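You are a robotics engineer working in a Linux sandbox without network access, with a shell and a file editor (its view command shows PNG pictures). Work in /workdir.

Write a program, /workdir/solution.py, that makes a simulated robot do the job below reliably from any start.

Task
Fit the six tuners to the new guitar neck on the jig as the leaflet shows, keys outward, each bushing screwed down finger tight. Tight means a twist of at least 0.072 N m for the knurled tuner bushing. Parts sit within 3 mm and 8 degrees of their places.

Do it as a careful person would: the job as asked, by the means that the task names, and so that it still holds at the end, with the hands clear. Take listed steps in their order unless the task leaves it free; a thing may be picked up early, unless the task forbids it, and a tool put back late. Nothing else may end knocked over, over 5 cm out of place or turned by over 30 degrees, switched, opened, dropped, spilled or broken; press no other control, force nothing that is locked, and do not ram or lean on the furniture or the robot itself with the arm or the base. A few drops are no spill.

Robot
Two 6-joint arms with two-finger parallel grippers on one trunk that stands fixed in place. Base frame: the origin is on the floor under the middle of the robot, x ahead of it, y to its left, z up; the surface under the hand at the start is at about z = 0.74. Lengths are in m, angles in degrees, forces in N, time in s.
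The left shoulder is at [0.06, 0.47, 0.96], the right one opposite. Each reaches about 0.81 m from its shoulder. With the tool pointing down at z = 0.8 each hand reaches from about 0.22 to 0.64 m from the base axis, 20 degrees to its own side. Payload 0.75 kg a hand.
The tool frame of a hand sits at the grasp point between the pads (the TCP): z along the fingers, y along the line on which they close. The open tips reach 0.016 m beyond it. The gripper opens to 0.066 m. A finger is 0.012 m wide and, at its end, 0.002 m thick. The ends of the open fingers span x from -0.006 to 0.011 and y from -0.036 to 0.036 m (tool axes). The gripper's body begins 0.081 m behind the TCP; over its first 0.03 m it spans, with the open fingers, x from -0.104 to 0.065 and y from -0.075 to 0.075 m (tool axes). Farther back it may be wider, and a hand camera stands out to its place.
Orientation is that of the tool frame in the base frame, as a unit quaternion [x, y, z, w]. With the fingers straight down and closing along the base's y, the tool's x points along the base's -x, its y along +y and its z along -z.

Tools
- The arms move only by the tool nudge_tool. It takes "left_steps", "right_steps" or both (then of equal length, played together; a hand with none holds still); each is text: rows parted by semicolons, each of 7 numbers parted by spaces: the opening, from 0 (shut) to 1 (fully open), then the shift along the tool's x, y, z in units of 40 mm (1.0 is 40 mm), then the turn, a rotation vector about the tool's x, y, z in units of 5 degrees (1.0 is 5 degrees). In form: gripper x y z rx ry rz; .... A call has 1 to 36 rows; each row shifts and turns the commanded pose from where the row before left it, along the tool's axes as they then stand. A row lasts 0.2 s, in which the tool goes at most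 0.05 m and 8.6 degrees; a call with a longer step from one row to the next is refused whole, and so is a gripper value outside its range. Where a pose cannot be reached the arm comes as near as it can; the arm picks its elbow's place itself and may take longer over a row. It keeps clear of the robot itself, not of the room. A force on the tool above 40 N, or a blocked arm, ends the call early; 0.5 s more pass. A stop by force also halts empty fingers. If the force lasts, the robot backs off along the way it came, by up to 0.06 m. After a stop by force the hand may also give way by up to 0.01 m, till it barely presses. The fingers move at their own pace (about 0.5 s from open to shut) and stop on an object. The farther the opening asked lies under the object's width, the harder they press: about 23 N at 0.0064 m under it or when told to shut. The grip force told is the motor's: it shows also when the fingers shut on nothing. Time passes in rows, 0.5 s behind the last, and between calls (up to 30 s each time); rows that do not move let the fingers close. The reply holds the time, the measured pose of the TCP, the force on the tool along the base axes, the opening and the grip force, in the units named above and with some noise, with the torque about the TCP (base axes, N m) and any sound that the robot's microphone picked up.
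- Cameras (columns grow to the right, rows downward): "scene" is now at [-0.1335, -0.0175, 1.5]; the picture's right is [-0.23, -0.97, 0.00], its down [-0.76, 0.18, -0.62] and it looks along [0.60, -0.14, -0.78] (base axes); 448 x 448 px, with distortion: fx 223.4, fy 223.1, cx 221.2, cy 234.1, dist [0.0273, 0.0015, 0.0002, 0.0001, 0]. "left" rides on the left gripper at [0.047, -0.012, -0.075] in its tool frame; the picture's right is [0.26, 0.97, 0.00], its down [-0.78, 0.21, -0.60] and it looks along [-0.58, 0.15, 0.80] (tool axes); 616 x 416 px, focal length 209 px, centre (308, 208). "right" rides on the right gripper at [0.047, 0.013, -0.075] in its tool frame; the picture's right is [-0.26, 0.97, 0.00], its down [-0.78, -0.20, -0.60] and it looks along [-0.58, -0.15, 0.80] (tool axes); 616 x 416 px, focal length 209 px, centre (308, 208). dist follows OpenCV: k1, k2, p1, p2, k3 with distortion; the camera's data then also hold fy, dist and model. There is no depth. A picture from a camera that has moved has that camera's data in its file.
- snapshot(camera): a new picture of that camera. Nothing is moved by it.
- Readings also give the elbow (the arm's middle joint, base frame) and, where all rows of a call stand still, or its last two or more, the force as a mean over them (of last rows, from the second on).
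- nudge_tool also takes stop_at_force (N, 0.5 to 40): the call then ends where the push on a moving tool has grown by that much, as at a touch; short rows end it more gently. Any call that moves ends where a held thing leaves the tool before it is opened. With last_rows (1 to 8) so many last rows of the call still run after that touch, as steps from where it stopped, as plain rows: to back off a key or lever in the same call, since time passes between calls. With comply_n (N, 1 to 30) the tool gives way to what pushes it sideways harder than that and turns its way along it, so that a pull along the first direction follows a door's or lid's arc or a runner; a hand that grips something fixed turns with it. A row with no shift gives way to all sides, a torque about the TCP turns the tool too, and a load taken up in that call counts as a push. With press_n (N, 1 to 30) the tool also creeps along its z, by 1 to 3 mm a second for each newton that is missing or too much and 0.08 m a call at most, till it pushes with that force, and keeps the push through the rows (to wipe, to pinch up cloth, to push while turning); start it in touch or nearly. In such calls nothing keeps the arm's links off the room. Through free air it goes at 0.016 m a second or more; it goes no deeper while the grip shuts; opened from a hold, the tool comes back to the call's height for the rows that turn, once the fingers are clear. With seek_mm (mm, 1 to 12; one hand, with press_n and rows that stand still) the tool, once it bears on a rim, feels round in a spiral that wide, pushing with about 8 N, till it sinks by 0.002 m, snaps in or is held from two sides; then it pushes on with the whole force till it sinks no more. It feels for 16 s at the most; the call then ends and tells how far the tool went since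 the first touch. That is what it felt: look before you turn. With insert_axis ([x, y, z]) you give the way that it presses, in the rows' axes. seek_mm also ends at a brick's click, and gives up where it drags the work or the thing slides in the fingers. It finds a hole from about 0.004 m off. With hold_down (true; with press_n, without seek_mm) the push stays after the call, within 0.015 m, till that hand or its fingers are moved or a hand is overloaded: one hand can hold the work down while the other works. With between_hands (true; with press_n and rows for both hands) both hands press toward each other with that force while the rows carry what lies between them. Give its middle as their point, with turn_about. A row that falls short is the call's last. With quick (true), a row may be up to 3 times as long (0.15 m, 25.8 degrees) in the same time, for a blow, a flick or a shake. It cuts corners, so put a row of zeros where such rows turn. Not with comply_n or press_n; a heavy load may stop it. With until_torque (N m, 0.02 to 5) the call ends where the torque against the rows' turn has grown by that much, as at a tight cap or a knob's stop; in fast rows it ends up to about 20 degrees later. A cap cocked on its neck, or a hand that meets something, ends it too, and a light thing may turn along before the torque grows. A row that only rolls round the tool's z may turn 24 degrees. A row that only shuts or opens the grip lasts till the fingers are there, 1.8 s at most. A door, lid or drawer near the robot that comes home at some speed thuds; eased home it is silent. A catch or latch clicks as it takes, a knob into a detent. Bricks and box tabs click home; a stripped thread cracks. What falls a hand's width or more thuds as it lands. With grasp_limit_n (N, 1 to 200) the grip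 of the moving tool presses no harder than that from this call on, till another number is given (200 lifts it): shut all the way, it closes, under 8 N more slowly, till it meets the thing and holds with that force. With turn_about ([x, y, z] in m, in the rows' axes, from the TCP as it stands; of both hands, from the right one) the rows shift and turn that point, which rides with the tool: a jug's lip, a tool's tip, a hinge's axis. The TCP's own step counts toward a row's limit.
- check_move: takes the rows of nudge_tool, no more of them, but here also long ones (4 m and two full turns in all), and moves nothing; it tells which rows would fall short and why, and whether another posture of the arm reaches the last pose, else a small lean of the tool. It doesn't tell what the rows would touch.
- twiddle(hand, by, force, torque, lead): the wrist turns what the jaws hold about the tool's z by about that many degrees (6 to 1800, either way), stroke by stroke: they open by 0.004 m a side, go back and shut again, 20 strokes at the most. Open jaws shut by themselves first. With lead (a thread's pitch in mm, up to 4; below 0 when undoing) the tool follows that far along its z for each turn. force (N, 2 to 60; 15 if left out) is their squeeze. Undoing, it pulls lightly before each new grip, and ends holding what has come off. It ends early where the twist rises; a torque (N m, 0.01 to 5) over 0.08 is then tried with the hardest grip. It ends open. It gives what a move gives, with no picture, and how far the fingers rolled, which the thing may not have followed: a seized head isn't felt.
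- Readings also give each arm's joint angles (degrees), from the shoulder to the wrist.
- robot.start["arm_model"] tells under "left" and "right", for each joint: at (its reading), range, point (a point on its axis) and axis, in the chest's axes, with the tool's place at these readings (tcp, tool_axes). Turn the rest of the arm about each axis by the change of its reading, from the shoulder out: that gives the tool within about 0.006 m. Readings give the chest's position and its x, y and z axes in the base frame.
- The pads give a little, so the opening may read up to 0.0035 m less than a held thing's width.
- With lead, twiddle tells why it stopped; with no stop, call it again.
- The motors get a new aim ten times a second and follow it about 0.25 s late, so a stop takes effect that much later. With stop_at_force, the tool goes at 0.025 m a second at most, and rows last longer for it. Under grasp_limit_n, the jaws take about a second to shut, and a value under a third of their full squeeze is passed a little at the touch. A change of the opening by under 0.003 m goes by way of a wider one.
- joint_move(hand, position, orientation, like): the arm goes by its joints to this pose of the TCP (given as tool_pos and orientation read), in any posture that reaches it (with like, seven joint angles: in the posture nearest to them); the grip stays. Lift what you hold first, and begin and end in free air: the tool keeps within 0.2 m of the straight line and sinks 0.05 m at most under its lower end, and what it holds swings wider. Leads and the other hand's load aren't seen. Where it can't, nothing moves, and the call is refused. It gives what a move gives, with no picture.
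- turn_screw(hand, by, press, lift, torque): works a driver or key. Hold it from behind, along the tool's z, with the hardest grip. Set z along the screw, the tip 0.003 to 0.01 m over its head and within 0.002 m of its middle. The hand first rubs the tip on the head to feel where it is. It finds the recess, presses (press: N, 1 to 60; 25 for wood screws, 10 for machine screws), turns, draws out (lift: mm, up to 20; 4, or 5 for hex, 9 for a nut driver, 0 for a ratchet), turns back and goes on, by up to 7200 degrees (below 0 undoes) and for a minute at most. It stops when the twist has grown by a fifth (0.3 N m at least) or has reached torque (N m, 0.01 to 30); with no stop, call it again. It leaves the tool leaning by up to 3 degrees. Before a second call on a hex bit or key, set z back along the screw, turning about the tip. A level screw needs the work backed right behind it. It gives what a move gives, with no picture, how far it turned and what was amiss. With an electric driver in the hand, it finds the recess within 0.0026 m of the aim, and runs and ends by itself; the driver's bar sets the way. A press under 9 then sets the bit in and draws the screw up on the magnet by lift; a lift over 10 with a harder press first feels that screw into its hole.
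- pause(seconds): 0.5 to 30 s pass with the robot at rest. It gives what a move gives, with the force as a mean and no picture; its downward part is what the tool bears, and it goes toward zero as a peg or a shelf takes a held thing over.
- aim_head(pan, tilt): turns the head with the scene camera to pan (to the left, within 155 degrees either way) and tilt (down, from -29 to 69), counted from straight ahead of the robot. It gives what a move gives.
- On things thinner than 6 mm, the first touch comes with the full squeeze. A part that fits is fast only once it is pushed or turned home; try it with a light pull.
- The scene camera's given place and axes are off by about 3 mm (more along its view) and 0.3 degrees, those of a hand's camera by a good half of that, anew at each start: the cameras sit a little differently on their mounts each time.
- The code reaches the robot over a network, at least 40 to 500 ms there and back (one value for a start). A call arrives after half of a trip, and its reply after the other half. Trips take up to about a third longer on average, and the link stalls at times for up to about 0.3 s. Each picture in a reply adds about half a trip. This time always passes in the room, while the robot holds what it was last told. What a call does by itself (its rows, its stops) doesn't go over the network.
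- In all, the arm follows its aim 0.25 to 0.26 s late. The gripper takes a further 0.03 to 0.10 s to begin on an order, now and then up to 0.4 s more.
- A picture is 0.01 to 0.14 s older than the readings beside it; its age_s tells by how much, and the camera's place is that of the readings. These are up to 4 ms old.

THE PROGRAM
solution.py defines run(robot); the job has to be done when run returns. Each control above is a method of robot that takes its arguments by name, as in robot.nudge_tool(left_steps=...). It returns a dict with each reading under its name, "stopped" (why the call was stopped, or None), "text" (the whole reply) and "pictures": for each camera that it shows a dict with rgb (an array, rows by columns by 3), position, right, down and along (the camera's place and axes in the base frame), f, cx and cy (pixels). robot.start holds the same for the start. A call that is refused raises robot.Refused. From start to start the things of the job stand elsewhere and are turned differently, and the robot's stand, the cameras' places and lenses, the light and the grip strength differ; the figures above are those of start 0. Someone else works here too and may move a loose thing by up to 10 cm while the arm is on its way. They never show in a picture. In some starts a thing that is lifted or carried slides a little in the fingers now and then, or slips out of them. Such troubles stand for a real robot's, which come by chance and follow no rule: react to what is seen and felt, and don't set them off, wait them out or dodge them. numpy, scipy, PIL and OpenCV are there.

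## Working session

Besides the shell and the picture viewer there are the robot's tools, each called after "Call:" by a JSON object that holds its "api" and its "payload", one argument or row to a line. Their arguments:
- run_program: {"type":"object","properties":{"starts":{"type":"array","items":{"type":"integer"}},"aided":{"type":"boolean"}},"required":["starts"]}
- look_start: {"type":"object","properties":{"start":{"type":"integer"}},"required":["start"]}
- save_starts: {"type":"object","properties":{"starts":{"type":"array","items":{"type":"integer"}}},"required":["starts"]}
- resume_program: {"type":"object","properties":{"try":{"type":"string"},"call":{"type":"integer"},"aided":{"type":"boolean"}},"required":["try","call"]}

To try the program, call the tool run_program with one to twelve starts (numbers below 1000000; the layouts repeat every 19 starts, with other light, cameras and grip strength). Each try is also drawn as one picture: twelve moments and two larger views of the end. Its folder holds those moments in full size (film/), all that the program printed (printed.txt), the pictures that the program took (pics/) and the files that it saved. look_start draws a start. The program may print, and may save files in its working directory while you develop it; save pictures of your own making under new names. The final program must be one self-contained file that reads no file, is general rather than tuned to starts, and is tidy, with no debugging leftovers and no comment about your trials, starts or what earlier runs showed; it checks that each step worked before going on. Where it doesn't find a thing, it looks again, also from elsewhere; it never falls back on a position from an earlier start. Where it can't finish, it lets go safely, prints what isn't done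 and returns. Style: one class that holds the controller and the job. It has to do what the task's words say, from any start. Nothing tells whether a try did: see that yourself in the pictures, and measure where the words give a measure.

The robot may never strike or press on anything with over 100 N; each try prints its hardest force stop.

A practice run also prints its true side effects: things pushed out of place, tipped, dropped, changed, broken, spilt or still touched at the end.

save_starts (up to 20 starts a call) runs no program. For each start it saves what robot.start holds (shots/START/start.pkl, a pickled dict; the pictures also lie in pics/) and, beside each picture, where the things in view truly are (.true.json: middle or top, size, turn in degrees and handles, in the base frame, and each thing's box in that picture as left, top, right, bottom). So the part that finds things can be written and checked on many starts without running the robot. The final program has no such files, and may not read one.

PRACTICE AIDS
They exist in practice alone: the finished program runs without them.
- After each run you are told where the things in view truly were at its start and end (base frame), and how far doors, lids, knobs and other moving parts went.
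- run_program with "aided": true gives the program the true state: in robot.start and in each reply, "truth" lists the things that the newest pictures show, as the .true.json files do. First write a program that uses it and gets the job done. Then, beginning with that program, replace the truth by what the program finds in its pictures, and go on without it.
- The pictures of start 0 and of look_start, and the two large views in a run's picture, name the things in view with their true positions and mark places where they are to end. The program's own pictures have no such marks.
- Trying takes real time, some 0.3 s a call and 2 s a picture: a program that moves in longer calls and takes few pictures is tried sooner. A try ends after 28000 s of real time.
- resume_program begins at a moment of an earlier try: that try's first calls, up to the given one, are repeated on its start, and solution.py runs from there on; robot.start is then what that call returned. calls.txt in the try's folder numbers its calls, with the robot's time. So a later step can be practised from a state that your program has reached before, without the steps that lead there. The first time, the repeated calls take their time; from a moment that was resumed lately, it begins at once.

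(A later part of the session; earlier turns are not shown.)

```bash
cd /workdir; sed -n 1,290p src/h_job.py
```

```text
    # ------------------------------------------------------------ searching

    def get_bearings(self):
        """Finds the jig, the board and the neck, and calibrates both arms on them."""
        if not self.parts:
            self.state, self.spread = np.zeros(len(FIRST_SPREAD)), FIRST_SPREAD.copy()
        view, sightings = self.overview(), Counter()
        for name, middle in USUAL_PLACES.items():
            self.seek_landmark(view, name, frame(origin=middle), (0.07, 0.11), 7 * DEG)
        self.forget(self.pose("board")[:3, 3])
        for hand, name, spot, reach, heading in FIRST_LOOKS:
            self.stand = self.pose("neck")
            view = self.look_at(carry(self.pose(name), np.r_[spot, 10] * MM), reach, hands=[hand], heading=heading * DEG)
            sightings.update(name for name, fit in view.agreement.items() if fit > 0.55)
        for name in LANDMARKS:
            if sightings[name] < 3:
                raise Mishap(f"the {name} is not found")
        self.oriented = True
        self.find_parts("tuner", "bushing")

    def forget(self, near):
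        """Begins the search anew, from a place outward."""
        odd, seen = np.zeros((2,) + SEARCH_GRID.shape[:2])
        self.search = Record(odd=odd, seen=seen, near=near, leads=[], spots=[])

    def ground(self):
        """A grid of points just over the surfaces on which parts may lie."""
        points = carry(self.pose("jig"), SEARCH_GRID)
        points[..., 2] = self.terrain(parts=False)[cells(points)] + 7 * MM
        return points

    def scan(self, view):
        """Adds what stands out in a view to the search, leaving out the things that are known."""
        known, neck, points = view.hidden.copy(), 0 * view.hidden, self.ground()
        for body, pose in self.things():
            paint(known, view, [item for item in body.blocks + body.patches if np.ptp(item.corners, axis=0).max() < 38 * MM],
                  pose, 1, grow=2)
        paint(neck, view, SHAPES["neck"].blocks, self.pose("neck"), 1)
        odd, seen = oddness(view, points, known)
        seen *= shows(view, project(view, points), neck) | (points[..., 2] > TABLE + 45 * MM)
        self.search.odd += odd * seen
        self.search.seen += seen

    def follow_lead(self):
        """Inspects the place that stands out most, or else looks where it has not; tells whether either is left."""
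        search, points = self.search, self.ground()
        known = [carry(self.place_of(part), item.corners.mean(0)) for part in self.parts for item in SHAPES[part.kind].blocks]
        likely = np.interp(points[..., 2] - TABLE, [0.03, 0.045, 0.065, 0.066], [1, 0.5, 0.5, 0])
        scores = cv2.GaussianBlur(search.odd / (search.seen + 5) * likely, (0, 0), 3) * clear_of(points, known + search.leads, 15 * MM)
        blind = points[(cv2.blur(search.seen, (15, 15)) < 5) & (likely > 0) & clear_of(points, search.spots, 40 * MM)]
        if scores.max() > (0.24 if len(blind) else 0.12):
            search.leads.append(points.reshape(-1, 3)[scores.argmax()])
            self.inspect(search.leads[-1])
        elif len(blind):
            search.spots.append(blind[distance(blind, search.near).argmin()])
            self.look_at(search.spots[-1], 0.24, self.generator.normal(size=3) * 0.2 - UP)
        else:
            return False
        return True

    def inspect(self, point):
        """Looks at a place closely from two sides, and notes the part that lies there."""
        view = self.look_at(point, 0.13)
        views = [view, self.look_at(point, 0.13, unit((point - SHOULDER[view.camera]) * (1, 1, 0)) - UP, [view.camera])]
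        for view in views:
            self.screen(view, point)
        pose, fit, kind = max(((*self.recognise(views, kind, point), kind) for kind in SURE_FIT), key=SECOND)
        middles = [carry(self.place_of(part), MIDDLE[part.kind]) for part in self.parts]
        if fit > SURE_FIT[kind] and all(distance(carry(pose, MIDDLE[kind]), middle) > 10 * MM for middle in middles):
            self.parts.append(Record(kind=kind, pose=pose, seat=self.seat_at(kind, pose), tight=False))

    def seat_at(self, kind, pose):
        """The seat, if any, in which a part sits when it has this pose."""
        for seat in range(len(POCKETS)):
            place = self.seat_pose(kind, seat)
            step = step_to(place if kind == "tuner" else spun_like(place, pose), pose)
            if np.hypot(*step[:2]) < 3 * MM and step[2] < SEAT_SLACK[kind] and np.linalg.norm(step[3:]) < 8 * DEG:
                return seat
        return None

    def find_parts(self, *kinds):
        """Searches till six parts of these kinds are known, going over the table twice at most."""
        rounds = 0
        while rounds < 2 and any(sum(part.kind == kind for part in self.parts) < len(POCKETS) for kind in kinds):
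            try:
                if not self.follow_lead():
                    self.forget(self.search.near)
                    rounds += 1
            except Mishap as mishap:
                self.complain(mishap)

    def lose(self, part):
        """Gives up what is known of a part and looks again where it was."""
        place = carry(self.place_of(part), MIDDLE[part.kind])
        self.parts = [other for other in self.parts if other is not part]
        for arm in self.arms.values():
            arm.held = None if arm.held is part else arm.held
        self.forget(place)

    # ------------------------------------------------------------ handling the small parts

    def hover(self, hand, tool):
        """A pose back from a grasp, from which the camera sees the part between the open fingers."""
        tools = shifted(tool, 25 * MM * (UP - tool[:3, 2]) + np.arange(0, 0.1, 0.005)[:, None] * UP)
        return tools[np.isfinite(self.tightness(hand, shifted(tools, -5 * MM * UP), FULL_OPENING, self.terrain())).argmax()]

    def sight(self, hand, part):
        """Measures a loose part anew from where the hand is, and tells how far that has moved it."""
        view, before = self.look(hand), part.pose
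        self.screen(view, before[:3, 3], part)
        pose, fit = self.rest_part([view], part.kind, before, self.terrain(parts=False))
        if fit < SURE_FIT[part.kind]:
            self.lose(part)
            raise Mishap(f"a {part.kind} is not where it was")
        part.pose = spun_like(pose, before) if part.kind == "bushing" else pose
        return distance(*(carry(pose, SHAPES[part.kind].corners) for pose in (before, part.pose))).max()

    def pick(self, part, leg, goal):
        """Takes a part from where it lies, and tells with which hand."""
        for _ in range(3):
            self.travel(leg.hand, self.hover(leg.hand, part.pose @ leg.grasp), FULL_OPENING)
            if self.sight(leg.hand, part) < 4 * MM:
                break
            leg = self.route(part, goal)
        hand, tool, width = leg.hand, part.pose @ leg.grasp, PINCH_WIDTH[part.kind]
        self.grip(hand, width + GRIP_MARGIN)
        self.settle(hand, shifted(tool, 9 * MM * upward(tool)), 0.9 * MM)
        self.sink(hand, (self.tool(hand) - tool)[:3, 3] @ upward(tool) - 1.2 * MM)
        self.grip(hand, 0, grasp_limit_n=200)
        part.grip, self.arms[hand].held = inverse(self.tool(hand)) @ part.pose, part
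        if abs(self.reply[hand + "_width"] - width) > 3 * MM:
            self.release(hand)
            self.lose(part)
            raise Mishap(f"the fingers missed a {part.kind}")
        self.rise(hand, 22 * MM)
        self.check_grip(hand, 2)
        return hand

    def check_grip(self, hand, doubt):
        """Makes sure by touch and by sight that a part is held, measures how, and gives the view."""
        self.check_hold(hand)
        view = self.look(hand)
        if all(self.measure_grip(hand, view, doubt * factor) < PART_FIT for factor in (1, 2.5, 4)):
            raise Mishap(f"the {self.arms[hand].held.kind} does not sit in the fingers as it should")
        return view

    def release(self, hand):
        part, opening = self.arms[hand].held, self.reply[hand + "_width"] + GRIP_MARGIN
        part.pose, self.arms[hand].held = self.place_of(part), None
        self.grip(hand, opening)
        self.rise(hand, 30 * MM)

    def lower(self, hand, floor):
        """Sets down what a hand holds, from just over a floor, and lets go."""
        part, tool = self.arms[hand].held, self.tool(hand)
        gap = min(clearance(part.kind, self.place_of(part), floor), self.lowest(hand, tool) - floor[cells(tool[:3, 3])])
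        self.arrive(hand, shifted(tool, (4 * MM - gap) * UP))
        self.sink(hand, self.tool(hand)[2, 3] - tool[2, 3] + gap + 1 * MM)
        self.release(hand)

    def set_down(self, hand, leg):
        """Leaves a part at a stop on its way, to take it again in another grasp."""
        part = self.arms[hand].held
        self.travel(hand, shifted(leg.tool, 15 * MM * UP))
        self.check_grip(hand, 1)
        self.lower(hand, self.terrain(part))
        part.pose = shifted(leg.rest, (carry(part.pose, MIDDLE[part.kind]) - carry(leg.rest, MIDDLE[part.kind])) * (1, 1, 0))

    def put_aside(self, hand):
        """Frees a hand after a mishap: what it still holds is set down in a clear place."""
        part = self.arms[hand].held
        if self.holds(hand):
            floor, tool = self.terrain(part), self.tool(hand)
            spots = self.clear_spots(part.kind, floor)
            height = tool[2, 3] - self.lowest(hand, tool) + 20 * MM
            tools = np.array([frame(about(2, angle * DEG) @ tool[:3, :3], spot + height * UP)
                              for spot in spots for angle in range(-90, 91, 30)])
            self.travel(hand, tools[self.strain(hand, tools).argmin()])
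            self.lower(hand, floor)
        self.lose(part)

    def choose(self, kind, goal):
        """The loose part that is easiest to bring to a goal, and the first leg of its way."""
        self.find_parts(kind)
        loose = [part for part in self.parts if part.kind == kind and part.seat is None]
        for direct in (True, False):
            options = []
            for part in loose:
                with suppress(Mishap):
                    options.append((part, self.route(part, goal, direct=direct)))
            best = min(options, key=lambda option: option[1].cost, default=None)
            if best and (best[1].cost < EASY_ROUTE + REGRASP or not direct):
                return best
        for part in loose:
            self.lose(part)
        raise Mishap(f"no {kind} is within reach")

    def fit_one(self, kind, seat):
        """Brings a part into a seat, setting it down on the way where the grasp or the hand has to change."""
        goal = shifted(self.seat_pose(kind, seat), RELEASE_HEIGHT[kind] * UP)
        part, leg = self.choose(kind, goal)
        for _ in range(6):
            hand = self.pick(part, leg, goal)
            leg = self.route(part, goal, hand)
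            if leg.legs == 1:
                return self.insert(hand, leg.tool, seat)
            self.set_down(hand, leg)
            leg = self.route(part, goal)
        raise Mishap(f"a {kind} gets no nearer to its place")

    def insert(self, hand, tool, seat):
        """Lowers a tuner into its pocket or a bushing on to its post, trying again where it sits on the rim."""
        part = self.arms[hand].held
        kind = part.kind

        def over(height):
            pose = self.seat_pose(kind, seat)
            return shifted(spun_like(pose, tool @ part.grip) if kind == "bushing" else pose, height * UP) @ inverse(part.grip)

        def height():
            return (self.place_of(part) - self.seat_pose(kind, seat))[2, 3]

        rim = RIM_HEIGHT[kind]
        self.travel(hand, over(rim + 11 * MM))
        for attempt in range(8):
            if max(self.check_grip(hand, 1).agreement.get(name, 0) for name in ("jig", "neck")) < 0.35:
                self.oriented = self.neck_laid
                raise Mishap("the jig is not where it was")
            aside = np.r_[self.generator.normal(size=2), 0] * 0.15 * MM * max(attempt - 1, 0)
            self.settle(hand, shifted(over(rim + 3.5 * MM), aside), AIM[kind])
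            self.sink(hand, height() - rim + 5.5 * MM)
            self.jostle(0.3 * MM)
            self.check_hold(hand)
            self.measure_grip(hand, self.look(hand), 1)
            if height() < rim - 1.6 * MM:
                break
            self.rise(hand, 11 * MM)
        else:
            raise Mishap(f"a {kind} does not go in")
        while height() > RELEASE_HEIGHT[kind] + 2 * MM and attempt < 12:
            self.sink(hand, min(height() - RELEASE_HEIGHT[kind], 7 * MM))
            attempt += 1
        self.release(hand)
        part.seat = seat
        self.grip(hand, FULL_OPENING)
        self.check_seat(part, self.look(hand))

    def seated(self, part, view):
        """The pose in which a view shows a fitted part, if it shows it in its seat."""
        place, name = self.seat_pose(part.kind, part.seat), self.bare(part)
        self.screen(view, place[:3, 3], part)
        height, shifts, twists = SEAT_PLAY[name]
        pose, fit = self.match_part([view], name, shifted(place, height * MM * UP), looseness(shifts, twists))
        self.last_seated = pose, fit
        return pose if fit > SEAT_FIT[name] and self.seat_at(part.kind, pose) == part.seat else None

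    def check_seat(self, part, view):
        """Makes sure that a part sits in its place, from a view or else from two closer ones, and gives its pose."""
        pose, point = self.seated(part, view), carry(self.place_of(part), MIDDLE[part.kind])
        for sight in (-UP, unit(point - SHOULDER[view.camera]) - UP):
            if pose is None:
                pose = self.seated(part, self.look_at(point, 0.13, sight))
        if pose is None:
            self.lose(part)
            raise Mishap(f"a {part.kind} does not sit in its place")
        return pose

    def fitted(self, kind):
        """The parts of a kind that sit in their seats, by seat."""
        return {part.seat: part for part in self.parts if part.kind == kind and part.seat is not None}

    def check_seats(self, kind, view):
        for part in self.fitted(kind).values():
            self.check_seat(part, view)

    # ------------------------------------------------------------ the neck

    def neck_errors(self, goal):
        """How far the neck's head and heel are from where a pose puts them."""
        return carry(self.pose("neck"), NECK_ENDS) - carry(goal, NECK_ENDS)

    def watch_neck(self, doubt):
        """Measures with both cameras how the neck lies in the fingers."""
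        neck, tool = self.arms["right"].held, self.tool("right")
        pose = tool @ neck.grip
        self.check_hold("right")
        for slide in (doubt, 3 * doubt + 2, 12):
            self.expect("neck", pose, looseness((0.6, slide, slide), (0.5 * slide, 0.5, 0.2), pose[:3, :3], pose[:3, :3] @ NECK_BALANCE))
            if min(self.look(hand).agreement.get("neck", 1) for hand in HANDS[::-1]) > 0.55:
```

```bash
cd /workdir; sed -n 290,531p src/h_job.py; cat dev/x12.py
```

```text
            if min(self.look(hand).agreement.get("neck", 1) for hand in HANDS[::-1]) > 0.55:
                neck.grip = inverse(self.tool("right")) @ self.pose("neck")
                return
        raise Mishap("the neck is not seen in the fingers")

    def neck_tool(self, pose, height):
        """The pose of the hand that holds the neck at a height over a pose."""
        return shifted(pose, height * MM * UP) @ inverse(self.arms["right"].held.grip)

    def watch_pockets(self):
        """Posts the left hand's camera beyond the pockets, and gives its view."""
        view = self.look_at(carry(self.pose("jig"), np.array([0, 215, 45]) * MM), 0.22, np.array([0, -1, -1.2]), ["left"])
        self.arms["left"].watching = True
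        return view

    def take_neck(self):
        """Lifts the neck at its point of balance, while the left hand's camera watches."""
        if not self.arms["left"].watching:
            self.watch_pockets()
        grasps = frame(leaning(*lattice((-90, 90), np.arange(-45, 41, 5)).T * DEG), NECK_BALANCE)
        grasp = grasps[sum(self.strain("right", pose @ grasps) for pose in (self.pose("neck"), self.neck_seat())).argmin()]
        self.travel("right", shifted(self.pose("neck") @ grasp, 50 * MM * UP), FULL_OPENING)
        self.doubt("neck", sliding(1, 0.2))
        if self.look("right").agreement.get("neck", 0) < 0.55:
            self.find_neck()
            raise Mishap("the neck is not where it was")
        self.settle("right", shifted(self.pose("neck") @ grasp, 14 * MM * UP), 1 * MM)
        self.sink("right", 13 * MM)
        self.grip("right", 0, grasp_limit_n=200)
        self.arms["right"].held = Record(kind="neck", grip=inverse(self.tool("right")) @ self.pose("neck"))
        self.neck_laid = False
        self.rise("right", 38 * MM)
        self.watch_neck(3)

    def carry_neck(self, goal):
        """Levels the neck just over the height of the posts, and carries it to above a pose."""
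        def move(pose):
            self.glide("right", self.neck_tool(pose, 57))
            with suppress(Mishap):
                self.watch_neck(1.5)
            self.check_hold("right")

        for _ in range(3):
            now = self.pose("neck")
            move(frame(spun_like(self.stand, now)[:3, :3], np.r_[now[:2, 3], goal[2, 3]]))
            if self.neck_errors(goal)[:, 2].min() > 49 * MM:
                break
        move(goal)
        self.arms["right"].arrivals = 0

    def align_neck(self, height, tolerance):
        """Holds the neck at a height over its seat, with head and heel in line with it."""
        for _ in range(4):
            self.settle("right", self.neck_tool(self.neck_seat(), height), 0.7 * MM)
            self.watch_neck(1)
            if distance(self.neck_errors(self.neck_seat())[:, :2], 0).max() < tolerance:
                break

    def sink_neck(self, height):
        """Lowers the neck to a height over its seat, and tells how far above that its head or heel stays."""
        self.sink("right", self.neck_errors(self.neck_seat())[:, 2].mean() - height * MM)
        self.jostle(0.3 * MM)
        self.watch_neck(1)
        return self.neck_errors(self.neck_seat())[:, 2].max() - height * MM

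    def let_neck_go(self):
        self.grip("right", FULL_OPENING)
        self.arms["right"].held = None
        self.rise("right", 50 * MM)

    def lay_neck(self):
        """Lays the neck over the posts, with its heel in the cradle."""
        self.check_seats("tuner", self.watch_pockets())
        self.take_neck()
        self.carry_neck(self.neck_seat())
        for _ in range(3):
            self.align_neck(39, 1.5 * MM)
            if self.sink_neck(22) < 5 * MM:
                break
        else:
            raise Mishap("the neck does not go over the posts")
        for _ in range(5):
            self.align_neck(14, 1 * MM)
            if self.sink_neck(-3) < 5 * MM or self.sink_neck(-3) < 5 * MM:
                break
        else:
            raise Mishap("the neck does not go down")
        self.let_neck_go()
        self.check_neck()

    def check_neck(self):
        """Makes sure from both ends that the neck lies in its seat, with a post in each hole."""
        self.doubt("neck", looseness((1, 1, 1), (0.2, 0.5, 0.2)))
        view = self.look("left")
        self.arms["left"].watching = False
        self.check_seats("tuner", view)
        self.look_at(carry(self.neck_seat(), NECK_ENDS[1]), 0.18, hands=["right"])
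        errors = self.neck_errors(self.neck_seat())
        if distance(errors.mean(0), 0) > 2.7 * MM or errors[:, 2].max() > 3.5 * MM:
            raise Mishap("the neck does not lie in its seat")
        self.neck_laid = True

    def find_neck(self):
        """Looks for the neck anew, first with the head's camera."""
        self.seek_landmark(self.overview(), "neck", shifted(self.stand, (0.07, 0, 0)), (0.08, 0.05), 7 * DEG)
        self.doubt("neck", looseness((8, 8, 10), (2, 6, 1)))
        for spot, reach in (((0, -0.2, 0), 0.36), ((0, -0.05, 0), 0.22), ((0, -0.4, 0), 0.22)):
            self.look_at(carry(self.pose("neck"), spot), reach)

    def return_neck(self):
        """Frees the hand: if it still holds the neck, that goes back on its stand."""
        if self.holds("right"):
            self.carry_neck(self.stand)
            self.settle("right", self.neck_tool(self.stand, 12), 1 * MM)
            self.sink("right", 14 * MM)
        self.let_neck_go()
        self.find_neck()

    def uncover_pockets(self):
        self.take_neck()
        self.return_neck()

    # ------------------------------------------------------------ screwing

    def stroke(self, hand, tools, squeeze=SQUEEZE):
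        """Takes a new hold of a bushing and turns it through tool poses; tells how far, and against what twist."""
        nearest = np.argmin([np.linalg.norm(step_to(self.tool(hand), tool)[3:]) for tool in tools])
        way_back = [self.readings_for(hand, tool) for tool in shifted(tools[nearest:0:-1], 7 * MM * UP)]
        self.arrive(hand, tools[0], way_back, opening=PINCH_WIDTH["bushing"] + GRIP_MARGIN)
        before = self.tool(hand)
        self.follow(hand, [self.readings_for(hand, tool) for tool in shifted(tools[1:], -1.5 * MM * UP)],
                    opening=0, grasp_limit_n=squeeze)
        self.last_stroke = dict(self.reply), before, self.tool(hand)
        gripped = abs(self.reply[hand + "_width"] - PINCH_WIDTH["bushing"]) < 2.5 * MM
        return -step_to(before, self.tool(hand))[5] * gripped, self.reply[hand + "_ft_torque"][2]

    def turn_bushing(self, hand, arc, pose, angle, height):
        """Turns a bushing by about an angle, following it down by a height at most; gives the strokes' angles and twists."""
        strokes = []
        for _ in range(int(angle / (ARC_STEP * (len(arc) - 1))) + 1):
            drop = min(THREAD_LENGTH * sum(map(FIRST, strokes)) / THREAD_TURN, max(height, 0))
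            strokes.append(self.stroke(hand, shifted(pose, -drop * UP) @ arc))
        self.grip(hand, PINCH_WIDTH["bushing"] + GRIP_MARGIN)
        self.rise(hand, 25 * MM)
        self.jostle(0.3 * MM)
        return strokes

    def screw_down(self, part):
        """Turns a bushing stroke by stroke, till it is down on the neck and the fingers slip on it."""
        hand, arc = self.stroke_arc(part)
        self.travel(hand, shifted(self.place_of(part) @ arc[len(arc) // 2], 25 * MM * UP), FULL_OPENING)
        left = THREAD_TURN + SPARE_TURN
        for slack in np.array([0.8, 0.8, 0.8, 0.8, 1, 1.2, 1.5, 1.8]) * MM:
            pose = self.check_seat(part, self.look(hand))
            height = (pose - self.place_of(part))[2, 3]
            if height > slack:
                left = max(left, min((height - slack) / THREAD_LENGTH, 1) * THREAD_TURN + SPARE_TURN)
            if left <= 0:
                part.tight = True
                return
            strokes = self.turn_bushing(hand, arc, frame(self.place_of(part)[:3, :3], pose[:3, 3]), min(left, 440 * DEG), height)
            left -= sum(map(FIRST, strokes))
        raise Mishap("a bushing does not go down")

    # ------------------------------------------------------------ the job

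    def inspect_work(self):
        """Takes a last look at the neck and the bushings."""
        self.check_seats("bushing", self.look_at(carry(self.pose("neck"), (0, -0.04, 0.02)), 0.15))
        self.inspected = True

    def free_seat(self, kind):
        return min(set(range(len(POCKETS))) - set(self.fitted(kind)), default=None)

    def free_hand(self):
        """The step that frees a hand after a mishap, if one is needed."""
        for hand, arm in self.arms.items():
            if arm.held:
                return self.return_neck if arm.held.kind == "neck" else partial(self.put_aside, hand)
        return None

    def next_step(self):
        """The first thing that is still to do, in the order of the leaflet."""
        if not self.oriented:
            return self.get_bearings
        if not self.neck_laid:
            if self.pockets_covered():
                return self.uncover_pockets
            return self.lay_neck if self.free_seat("tuner") is None else partial(self.fit_one, "tuner", self.free_seat("tuner"))
        for part in self.fitted("bushing").values():
            if not part.tight:
                return partial(self.screw_down, part)
        if self.free_seat("bushing") is not None:
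            return partial(self.fit_one, "bushing", self.free_seat("bushing"))
        return None if self.inspected else self.inspect_work

    def complain(self, mishap):
        """Tells of a mishap, and gives up after too many."""
        print(f"Mishap: {mishap}.")
        self.setbacks += 1
        self.patience -= 1
        if self.patience < 0 or self.setbacks > 12:
            raise Defeat

    def attempt(self, step):
        """Tries a step, and tells whether it worked."""
        try:
            step()
        except (Mishap, ArithmeticError, ValueError, cv2.error) as mishap:
            self.complain(mishap)
            return False
        return True

    def work(self):
        """Does the job, puts down what the hands still hold, withdraws them, and tells what is not done."""
        with suppress(Defeat):
            while step := self.free_hand() or self.next_step():
                progress = self.progress()
                self.attempt(step)
                self.setbacks *= self.progress() <= progress
        for step in (self.free_hand(), *(partial(self.park, hand) for hand in HANDS)):
            with suppress(Defeat):
                step and self.attempt(step)
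        self.report()

    def progress(self):
        return sum(self.tally().values())

    def tally(self):
        return {"tuners fitted": len(self.fitted("tuner")), "necks laid": int(self.neck_laid),
                "bushings put on": len(self.fitted("bushing")),
                "bushings tight": sum(part.tight for part in self.fitted("bushing").values())}

    def report(self):
        if self.inspected:
            print("Done: the six tuners are fitted and their bushings are tight.")
        else:
            print("Not finished:", ", ".join(f"{count} {what}" for what, count in self.tally().items()))


def run(robot):
    TunerFitter(robot).work()
def hardest(s,kind,goal):
    s.find_parts(kind)
    loose=sorted((p for p in s.parts if p.kind==kind and p.seat is None),key=lambda p:-tilt(p.pose))
    if tilt(loose[0].pose)>10*DEG and s.setbacks<4: return loose[0],s.route(loose[0],goal)
    return TunerFitter.choose(s,kind,goal)
Dev.choose=hardest
def until(d,done,step):
    while not done():
        if d.attempt(d.free_hand() or step()) and done(): d.setbacks=0
def arc_at(d,part,lean,steps=5):
    terrain, seat, choices = d.terrain(part), d.seat_pose("bushing", part.seat), []
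    headings = np.arange(0, -540, -ARC_STEP / DEG) * DEG; lean=lean*DEG
    aside = np.full(len(headings), np.clip(lean / (8 * DEG), -3.8, 3.8))
    depth = (2.4 - (5 - abs(aside)) * abs(np.sin(lean))) / np.cos(lean)
    arc = pinch("bushing", headings, lean, aside, depth)
    for hand in HANDS:
        costs = d.strain(hand, seat @ arc); able = np.isfinite(costs)
        costs[able] += d.tightness(hand, seat @ arc[able], PINCH_WIDTH["bushing"] + GRIP_MARGIN, terrain)
        worst = np.lib.stride_tricks.sliding_window_view(costs, steps + 1).max(1)
        choices.append((worst.min(), hand, arc[worst.argmin():][:steps + 1]))
    return min(choices,key=FIRST)
def experiment(d):
    d.patience=10
    until(d,lambda:d.oriented,lambda:d.get_bearings)
    for seat in (0,5): until(d,lambda:seat in d.fitted('tuner'),lambda:partial(d.fit_one,'tuner',seat))
    until(d,lambda:d.neck_laid,lambda:d.uncover_pockets if d.pockets_covered() else d.lay_neck)
    for seat in (0,5): until(d,lambda:seat in d.fitted('bushing'),lambda:partial(d.fit_one,'bushing',seat))
    part=d.fitted('bushing')[5]
    d.attempt(partial(d.screw_down,part))
    if d.t>1500: return
    low=[l for l in (0,12,22,30,37) if np.isfinite(arc_at(d,part,l)[0])][0]
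    for lean in (low,48):
        cost,hand,arc=arc_at(d,part,lean); d.note('LEAN',lean,cost,hand)
        if not np.isfinite(cost): continue
        d.travel(hand, shifted(d.place_of(part) @ arc[len(arc) // 2], 25 * MM * UP), FULL_OPENING)
        pose=frame(d.place_of(part)[:3,:3],d.check_seat(part,d.look(hand))[:3,3])
        for _ in range(2): d.stroke(hand,(pose@arc)[::-1],200)
        for squeeze in (10,10,10,15,15,21,21,200,200,200):
            d.stroke(hand,pose@arc,squeeze); t=d.true_part('tuner',d.seat_pose('tuner',5)[:3,3]); d.note('CAL',lean,squeeze,d.reply[hand+'_finger_force'],d.true_part('bushing',pose[:3,3])['yaw'],t and t['yaw'],d.reply[hand+'_ft_torque'][2])
        d.grip(hand, PINCH_WIDTH["bushing"] + GRIP_MARGIN); d.rise(hand, 25 * MM)
```

```bash
cd /workdir; cat src/a_base.py
```

```text
"""Fits six tuners to a guitar neck on its jig and screws their bushings down.

The arms are soft and their readings are some degrees off, so the program measures
everything with the hand cameras: the jig, the parts board and the neck serve as
landmarks from which each arm is calibrated as it works. Poses are 4 x 4 matrices in
the base frame, in metres and radians; the shapes of things are given in millimetres.
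"""
from collections import Counter
from contextlib import suppress
from functools import cache, partial
from itertools import islice
from operator import itemgetter
from types import SimpleNamespace as Record

import cv2
import numpy as np
from scipy.sparse import csr_matrix

MM = 0.001
DEG = np.pi / 180
UP = np.array([0.0, 0.0, 1.0])
TABLE = 0.74
SAFE_HEIGHT = 0.825
HANDS = ("left", "right")
FIRST, SECOND = itemgetter(0), itemgetter(1)


# ---------------------------------------------------------------- poses

def turn(vector):
    """The rotation matrix of a rotation vector, or of each of many."""
    vector = np.asarray(vector, float)
    if vector.ndim == 1:
        return cv2.Rodrigues(vector)[0]
    cross = np.cross(np.eye(3), vector[..., None, :])
    angle = np.linalg.norm(vector, axis=-1)[..., None, None] / np.pi
    return np.eye(3) + np.sinc(angle) * cross + np.sinc(angle / 2) ** 2 / 2 * cross @ cross


def quaternion(rotation):
    vector = turn_vector(rotation)
    angle = np.linalg.norm(vector)
    return np.r_[vector * np.sinc(angle / (2 * np.pi)) / 2, np.cos(angle / 2)]


def turn_vector(rotation):
    """The rotation vector of a rotation matrix."""
    skew = rotation - rotation.T
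    sine = np.array([skew[2, 1], skew[0, 2], skew[1, 0]]) / 2
    cosine = (np.trace(rotation) - 1) / 2
    if cosine < -0.99:
        return cv2.Rodrigues(np.ascontiguousarray(rotation))[0].ravel()
    return sine / np.sinc(np.arctan2(np.linalg.norm(sine), cosine) / np.pi)


def about(axis, angle):
    """Rotations about axis 0, 1 or 2, for one angle or an array of them."""
    angle = np.asarray(angle, float)
    result = np.zeros(angle.shape + (3, 3))
    a, b = (axis + 1) % 3, (axis + 2) % 3
    result[..., axis, axis] = 1
    result[..., a, a] = result[..., b, b] = np.cos(angle)
    result[..., b, a] = np.sin(angle)
    result[..., a, b] = -np.sin(angle)
    return result


def frame(rotation=np.eye(3), origin=(0, 0, 0)):
    rotation, origin = np.asarray(rotation, float), np.asarray(origin, float)
    pose = np.zeros(np.broadcast_shapes(rotation.shape[:-2], origin.shape[:-1]) + (4, 4))
    pose[..., :3, :3], pose[..., :3, 3], pose[..., 3, 3] = rotation, origin, 1
    return pose


def inverse(pose):
    return np.linalg.inv(pose)


def carry(pose, points):
    """Points given in a frame (or in several), as seen from outside it."""
    points = np.asarray(points, float)
    if points.ndim == 1:
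        return pose[..., :3, :3] @ points + pose[..., :3, 3]
    return points @ np.swapaxes(pose[..., :3, :3], -1, -2) + pose[..., None, :3, 3]


def shifted(pose, shift):
    return frame(pose[..., :3, :3], pose[..., :3, 3] + shift)


def stepped(pose, step):
    """A pose shifted by step[:3] and turned about its own origin by step[3:]."""
    return frame(turn(step[3:]) @ pose[:3, :3], pose[:3, 3] + step[:3])


def step_to(pose, goal):
    return np.r_[goal[:3, 3] - pose[:3, 3], turn_vector(goal[:3, :3] @ pose[:3, :3].T)]


def lever(arm):
    """Turns a step about one point into the same step about another, an arm's length away."""
    matrix = np.eye(6)
    matrix[:3, 3:] = [[0, arm[2], -arm[1]], [-arm[2], 0, arm[0]], [arm[1], -arm[0], 0]]
    return matrix


def swung(pose, vector, pivot):
    """A pose turned by a rotation vector about a point."""
    rotation = turn(vector)
    return frame(rotation @ pose[:3, :3], pivot + rotation @ (pose[:3, 3] - pivot))


def spun_like(pose, other):
    """A pose turned about its own z, so as to be as like another as it can."""
    between = pose[:3, :3].T @ other[:3, :3]
    return pose @ frame(about(2, np.arctan2(between[1, 0] - between[0, 1], between[0, 0] + between[1, 1])))


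def leaning(heading, lean):
    """The tool's axes with its fingers leaning toward a heading, the camera beneath."""
    return about(2, heading) @ about(1, np.pi - np.asarray(lean))


def upward(tool):
    """The steepest way up that keeps a thing midway between the fingers."""
    return unit(UP - tool[:3, 1] * tool[2, 1])


def tilt(pose):
    return np.arccos(np.clip(pose[..., 2, 2], -1, 1))


def unit(vectors):
    return vectors / (np.linalg.norm(vectors, axis=-1, keepdims=True) + 1e-12)


def distance(a, b):
    return np.linalg.norm(np.asarray(a) - b, axis=-1)


def clear_of(points, places, radius):
    """Which points lie, seen from above, beyond a radius of all the places."""
    x, y = np.moveaxis(points[..., :2], -1, 0).astype(np.float32)
    clear = np.ones(x.shape, bool)
    for place in np.float32(places):
        clear &= (x - place[0]) ** 2 + (y - place[1]) ** 2 > radius ** 2
    return clear


def lattice(*axes):
    """All combinations of the given values, one to a row."""
    return np.stack(np.meshgrid(*axes, indexing="ij"), -1).reshape(-1, len(axes))


# ---------------------------------------------------------------- arms

SHOULDER = {"left": np.array([0.06, 0.47, 0.96]), "right": np.array([0.06, -0.47, 0.96])}
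JOINT_SIGNS = {"left": np.array([-1, 1, 1, -1, 1, -1]), "right": np.ones(6)}
UPPER_ARM = np.array([0.05955, 0, 0.3])
FOREARM = 0.3
HAND_LENGTH = 0.1997
PARKING = np.array([0.25, 0, 0.03])
FULL_OPENING = 0.066
ROW_SHIFT, ROW_TURN, MOST_ROWS = 0.04, 5 * DEG, 36
FINGERTIP = np.array([3.5, 0, 16.25]) * MM


def forward(hand, joints):
    """The tool's pose, and a point on each joint's axis with the axis itself."""
    base = about(2, joints[0])
    elbow = SHOULDER[hand] + base @ about(1, joints[1]) @ UPPER_ARM
    forearm = base @ about(1, joints[1] + joints[2])
    wrist = elbow + FOREARM * forearm[:, 2]
    rolled = forearm @ about(2, joints[3])
    tool = rolled @ about(1, joints[4]) @ about(2, joints[5])
    points = np.array([SHOULDER[hand], SHOULDER[hand], elbow, wrist, wrist, wrist])
    axes = np.array([UP, base[:, 1], base[:, 1], forearm[:, 2], rolled[:, 1], tool[:, 2]])
    return frame(tool, wrist + HAND_LENGTH * tool[:, 2]), points, axes


def jacobian(hand, joints):
    tool, points, axes = forward(hand, joints)
    return np.hstack([np.cross(axes, tool[:3, 3] - points), axes]).T


def backward(hand, tool):
    """The joint angles for one tool pose or many; not a number where out of reach."""
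    wrist = tool[..., :3, 3] - HAND_LENGTH * tool[..., :3, 2] - SHOULDER[hand]
    heading = np.arctan2(wrist[..., 1], wrist[..., 0])
    upper, crank = np.linalg.norm(UPPER_ARM), np.arctan2(UPPER_ARM[0], UPPER_ARM[2])
    cosine = ((wrist ** 2).sum(-1) - upper ** 2 - FOREARM ** 2) / (2 * upper * FOREARM)
    bend = np.arccos(np.where(abs(cosine) < 1, cosine, np.nan))
    shoulder = (np.arctan2(np.hypot(wrist[..., 0], wrist[..., 1]), wrist[..., 2]) - crank
                - np.arctan2(FOREARM * np.sin(bend), upper + FOREARM * np.cos(bend)))
    forearm = about(2, heading) @ about(1, shoulder + bend + crank)
    rest = np.swapaxes(forearm, -1, -2) @ tool[..., :3, :3]
    return np.stack([heading, shoulder, bend + crank,
                     np.arctan2(rest[..., 1, 2], rest[..., 0, 2]), tilt(rest),
                     np.arctan2(rest[..., 2, 1], -rest[..., 2, 0])], -1)


def leeway(joints):
    """How far a posture is from the limits, a straight elbow and a straight wrist."""
    low = np.array([-100, -60, 37, -100, 13, -165]) * DEG
    high = np.array([100, 69.5, 140, 100, 118, 165]) * DEG
    return np.nan_to_num(np.minimum(joints - low, high - joints).min(-1), nan=-1)


def in_rows(hand, start, goal, pace=1.0):
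    """Postures from one to another, each within a share of a row's limits from the last."""
    if not np.isfinite(goal - start).all():
        return [goal]
    rates = np.array([jacobian(hand, joints) @ (goal - start) for joints in (start, (start + goal) / 2, goal)])
    shift, swing = np.linalg.norm(rates.reshape(3, 2, 3), axis=2).max(0)
    return list(np.linspace(start, goal, int(max(shift / 0.046, swing / (8 * DEG)) / pace) + 2)[1:])


def weight_torques(hand, joints):
    """Roughly what the arm's own weight asks of each joint, in N m."""
    tool, points, axes = forward(hand, joints)
    centres = [(points[1] + points[2]) / 2, (points[2] + points[3]) / 2, carry(tool, [0, 0, -0.12])]
    torques = np.zeros(6)
    for centre, weight, count in zip(centres, (12, 12, 9), (2, 3, 5)):
        torques[:count] += (np.cross(centre - points, -weight * UP) * axes).sum(1)[:count]
    return torques


def slack(hand, joints):
    """How far the joints sag from their command, and by how much more or less friction holds them."""
    torques = weight_torques(hand, joints)
    return (np.array([0, 0.34 + 0.077 * torques[1], 0.45, 0, 0.53 * torques[4], 0]) * DEG,
            np.array([0.15, 0.5 + 0.031 * torques[1], 0.4, 0.15, 0.18, 0.15]) * DEG)


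def read_joints(reply, hand):
    """The joint angles of a reply, sharpened by its finer reading of the tool's position."""
    joints = np.radians(reply[hand + "_joint angles"])[[0, 1, 3, 4, 5, 6]] * JOINT_SIGNS[hand]
    rates = jacobian(hand, joints)[:3]
    miss = reply[hand + "_tool_pos"] - forward(hand, joints)[0][:3, 3]
    return joints + rates.T @ np.linalg.solve(rates @ rates.T + 0.02 * np.eye(3), miss)


# The errors of an arm: five terms for each joint's reading, then small steps of the base,
# the links and the flange, a part that holds only near one posture, and the camera's mount.
ARM_SPREAD = np.r_[np.array([1.2, 1.2, 1.2, 3.5, 2.5, 4]) * DEG, [0.006] * 6, [0.005] * 12,
                   [0, 0.0005, 0.001, 0.005, 0.005, 0], [6 * MM] * 3, [0.4 * DEG] * 2,
                   [1 * MM] * 3, [0.3 * DEG] * 2, [0.5 * MM] * 3, [0.15 * DEG] * 3,
                   np.array([2.2, 1.6, 3]) * MM, [0.2 * DEG] * 3] + 1e-6
JOINT_TERMS, FRAME_TERMS, LOCAL_TERMS, MOUNT_TERMS = slice(30), slice(30, 46), slice(40, 46), slice(46, 52)


def error_model(hand, joints, errors):
    """The true joint angles, a further small step of the tool, and the tool's step per error."""
    swing = joints - [0, 0.7, 1.2, 0, 0.9, 0]
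    basis = np.array([np.ones(6), swing, np.sin(swing), np.cos(swing) - 1,
                      weight_torques(hand, joints) - [0, 10, 4, 0, 0, 0]])
    true = joints + (basis * errors[JOINT_TERMS].reshape(5, 6)).sum(0)
    tool, points, axes = forward(hand, true)
    rates = np.zeros((len(errors), 6))
    rates[JOINT_TERMS] = (basis[:, :, None] * jacobian(hand, true).T).reshape(30, 6)
    rates[30:33, :3] = np.eye(3)
    rates[33:35] = np.hstack([np.cross(np.eye(3)[:2], tool[:3, 3] - points[0]), np.eye(3)[:2]])
    rates[35:38, :3] = unit(points[2] - points[1]), axes[3], axes[5]
    rates[38:40, 3:] = tool[:3, :2].T
    rates[LOCAL_TERMS] = np.eye(6)
    return true, errors[FRAME_TERMS] @ rates[FRAME_TERMS], rates.T



def nearness(joints, others):
    """How much of an arm's local errors carries over from one posture to another."""
    return np.exp(-np.sum((joints - others) ** 2) / (30 * DEG) ** 2)
```

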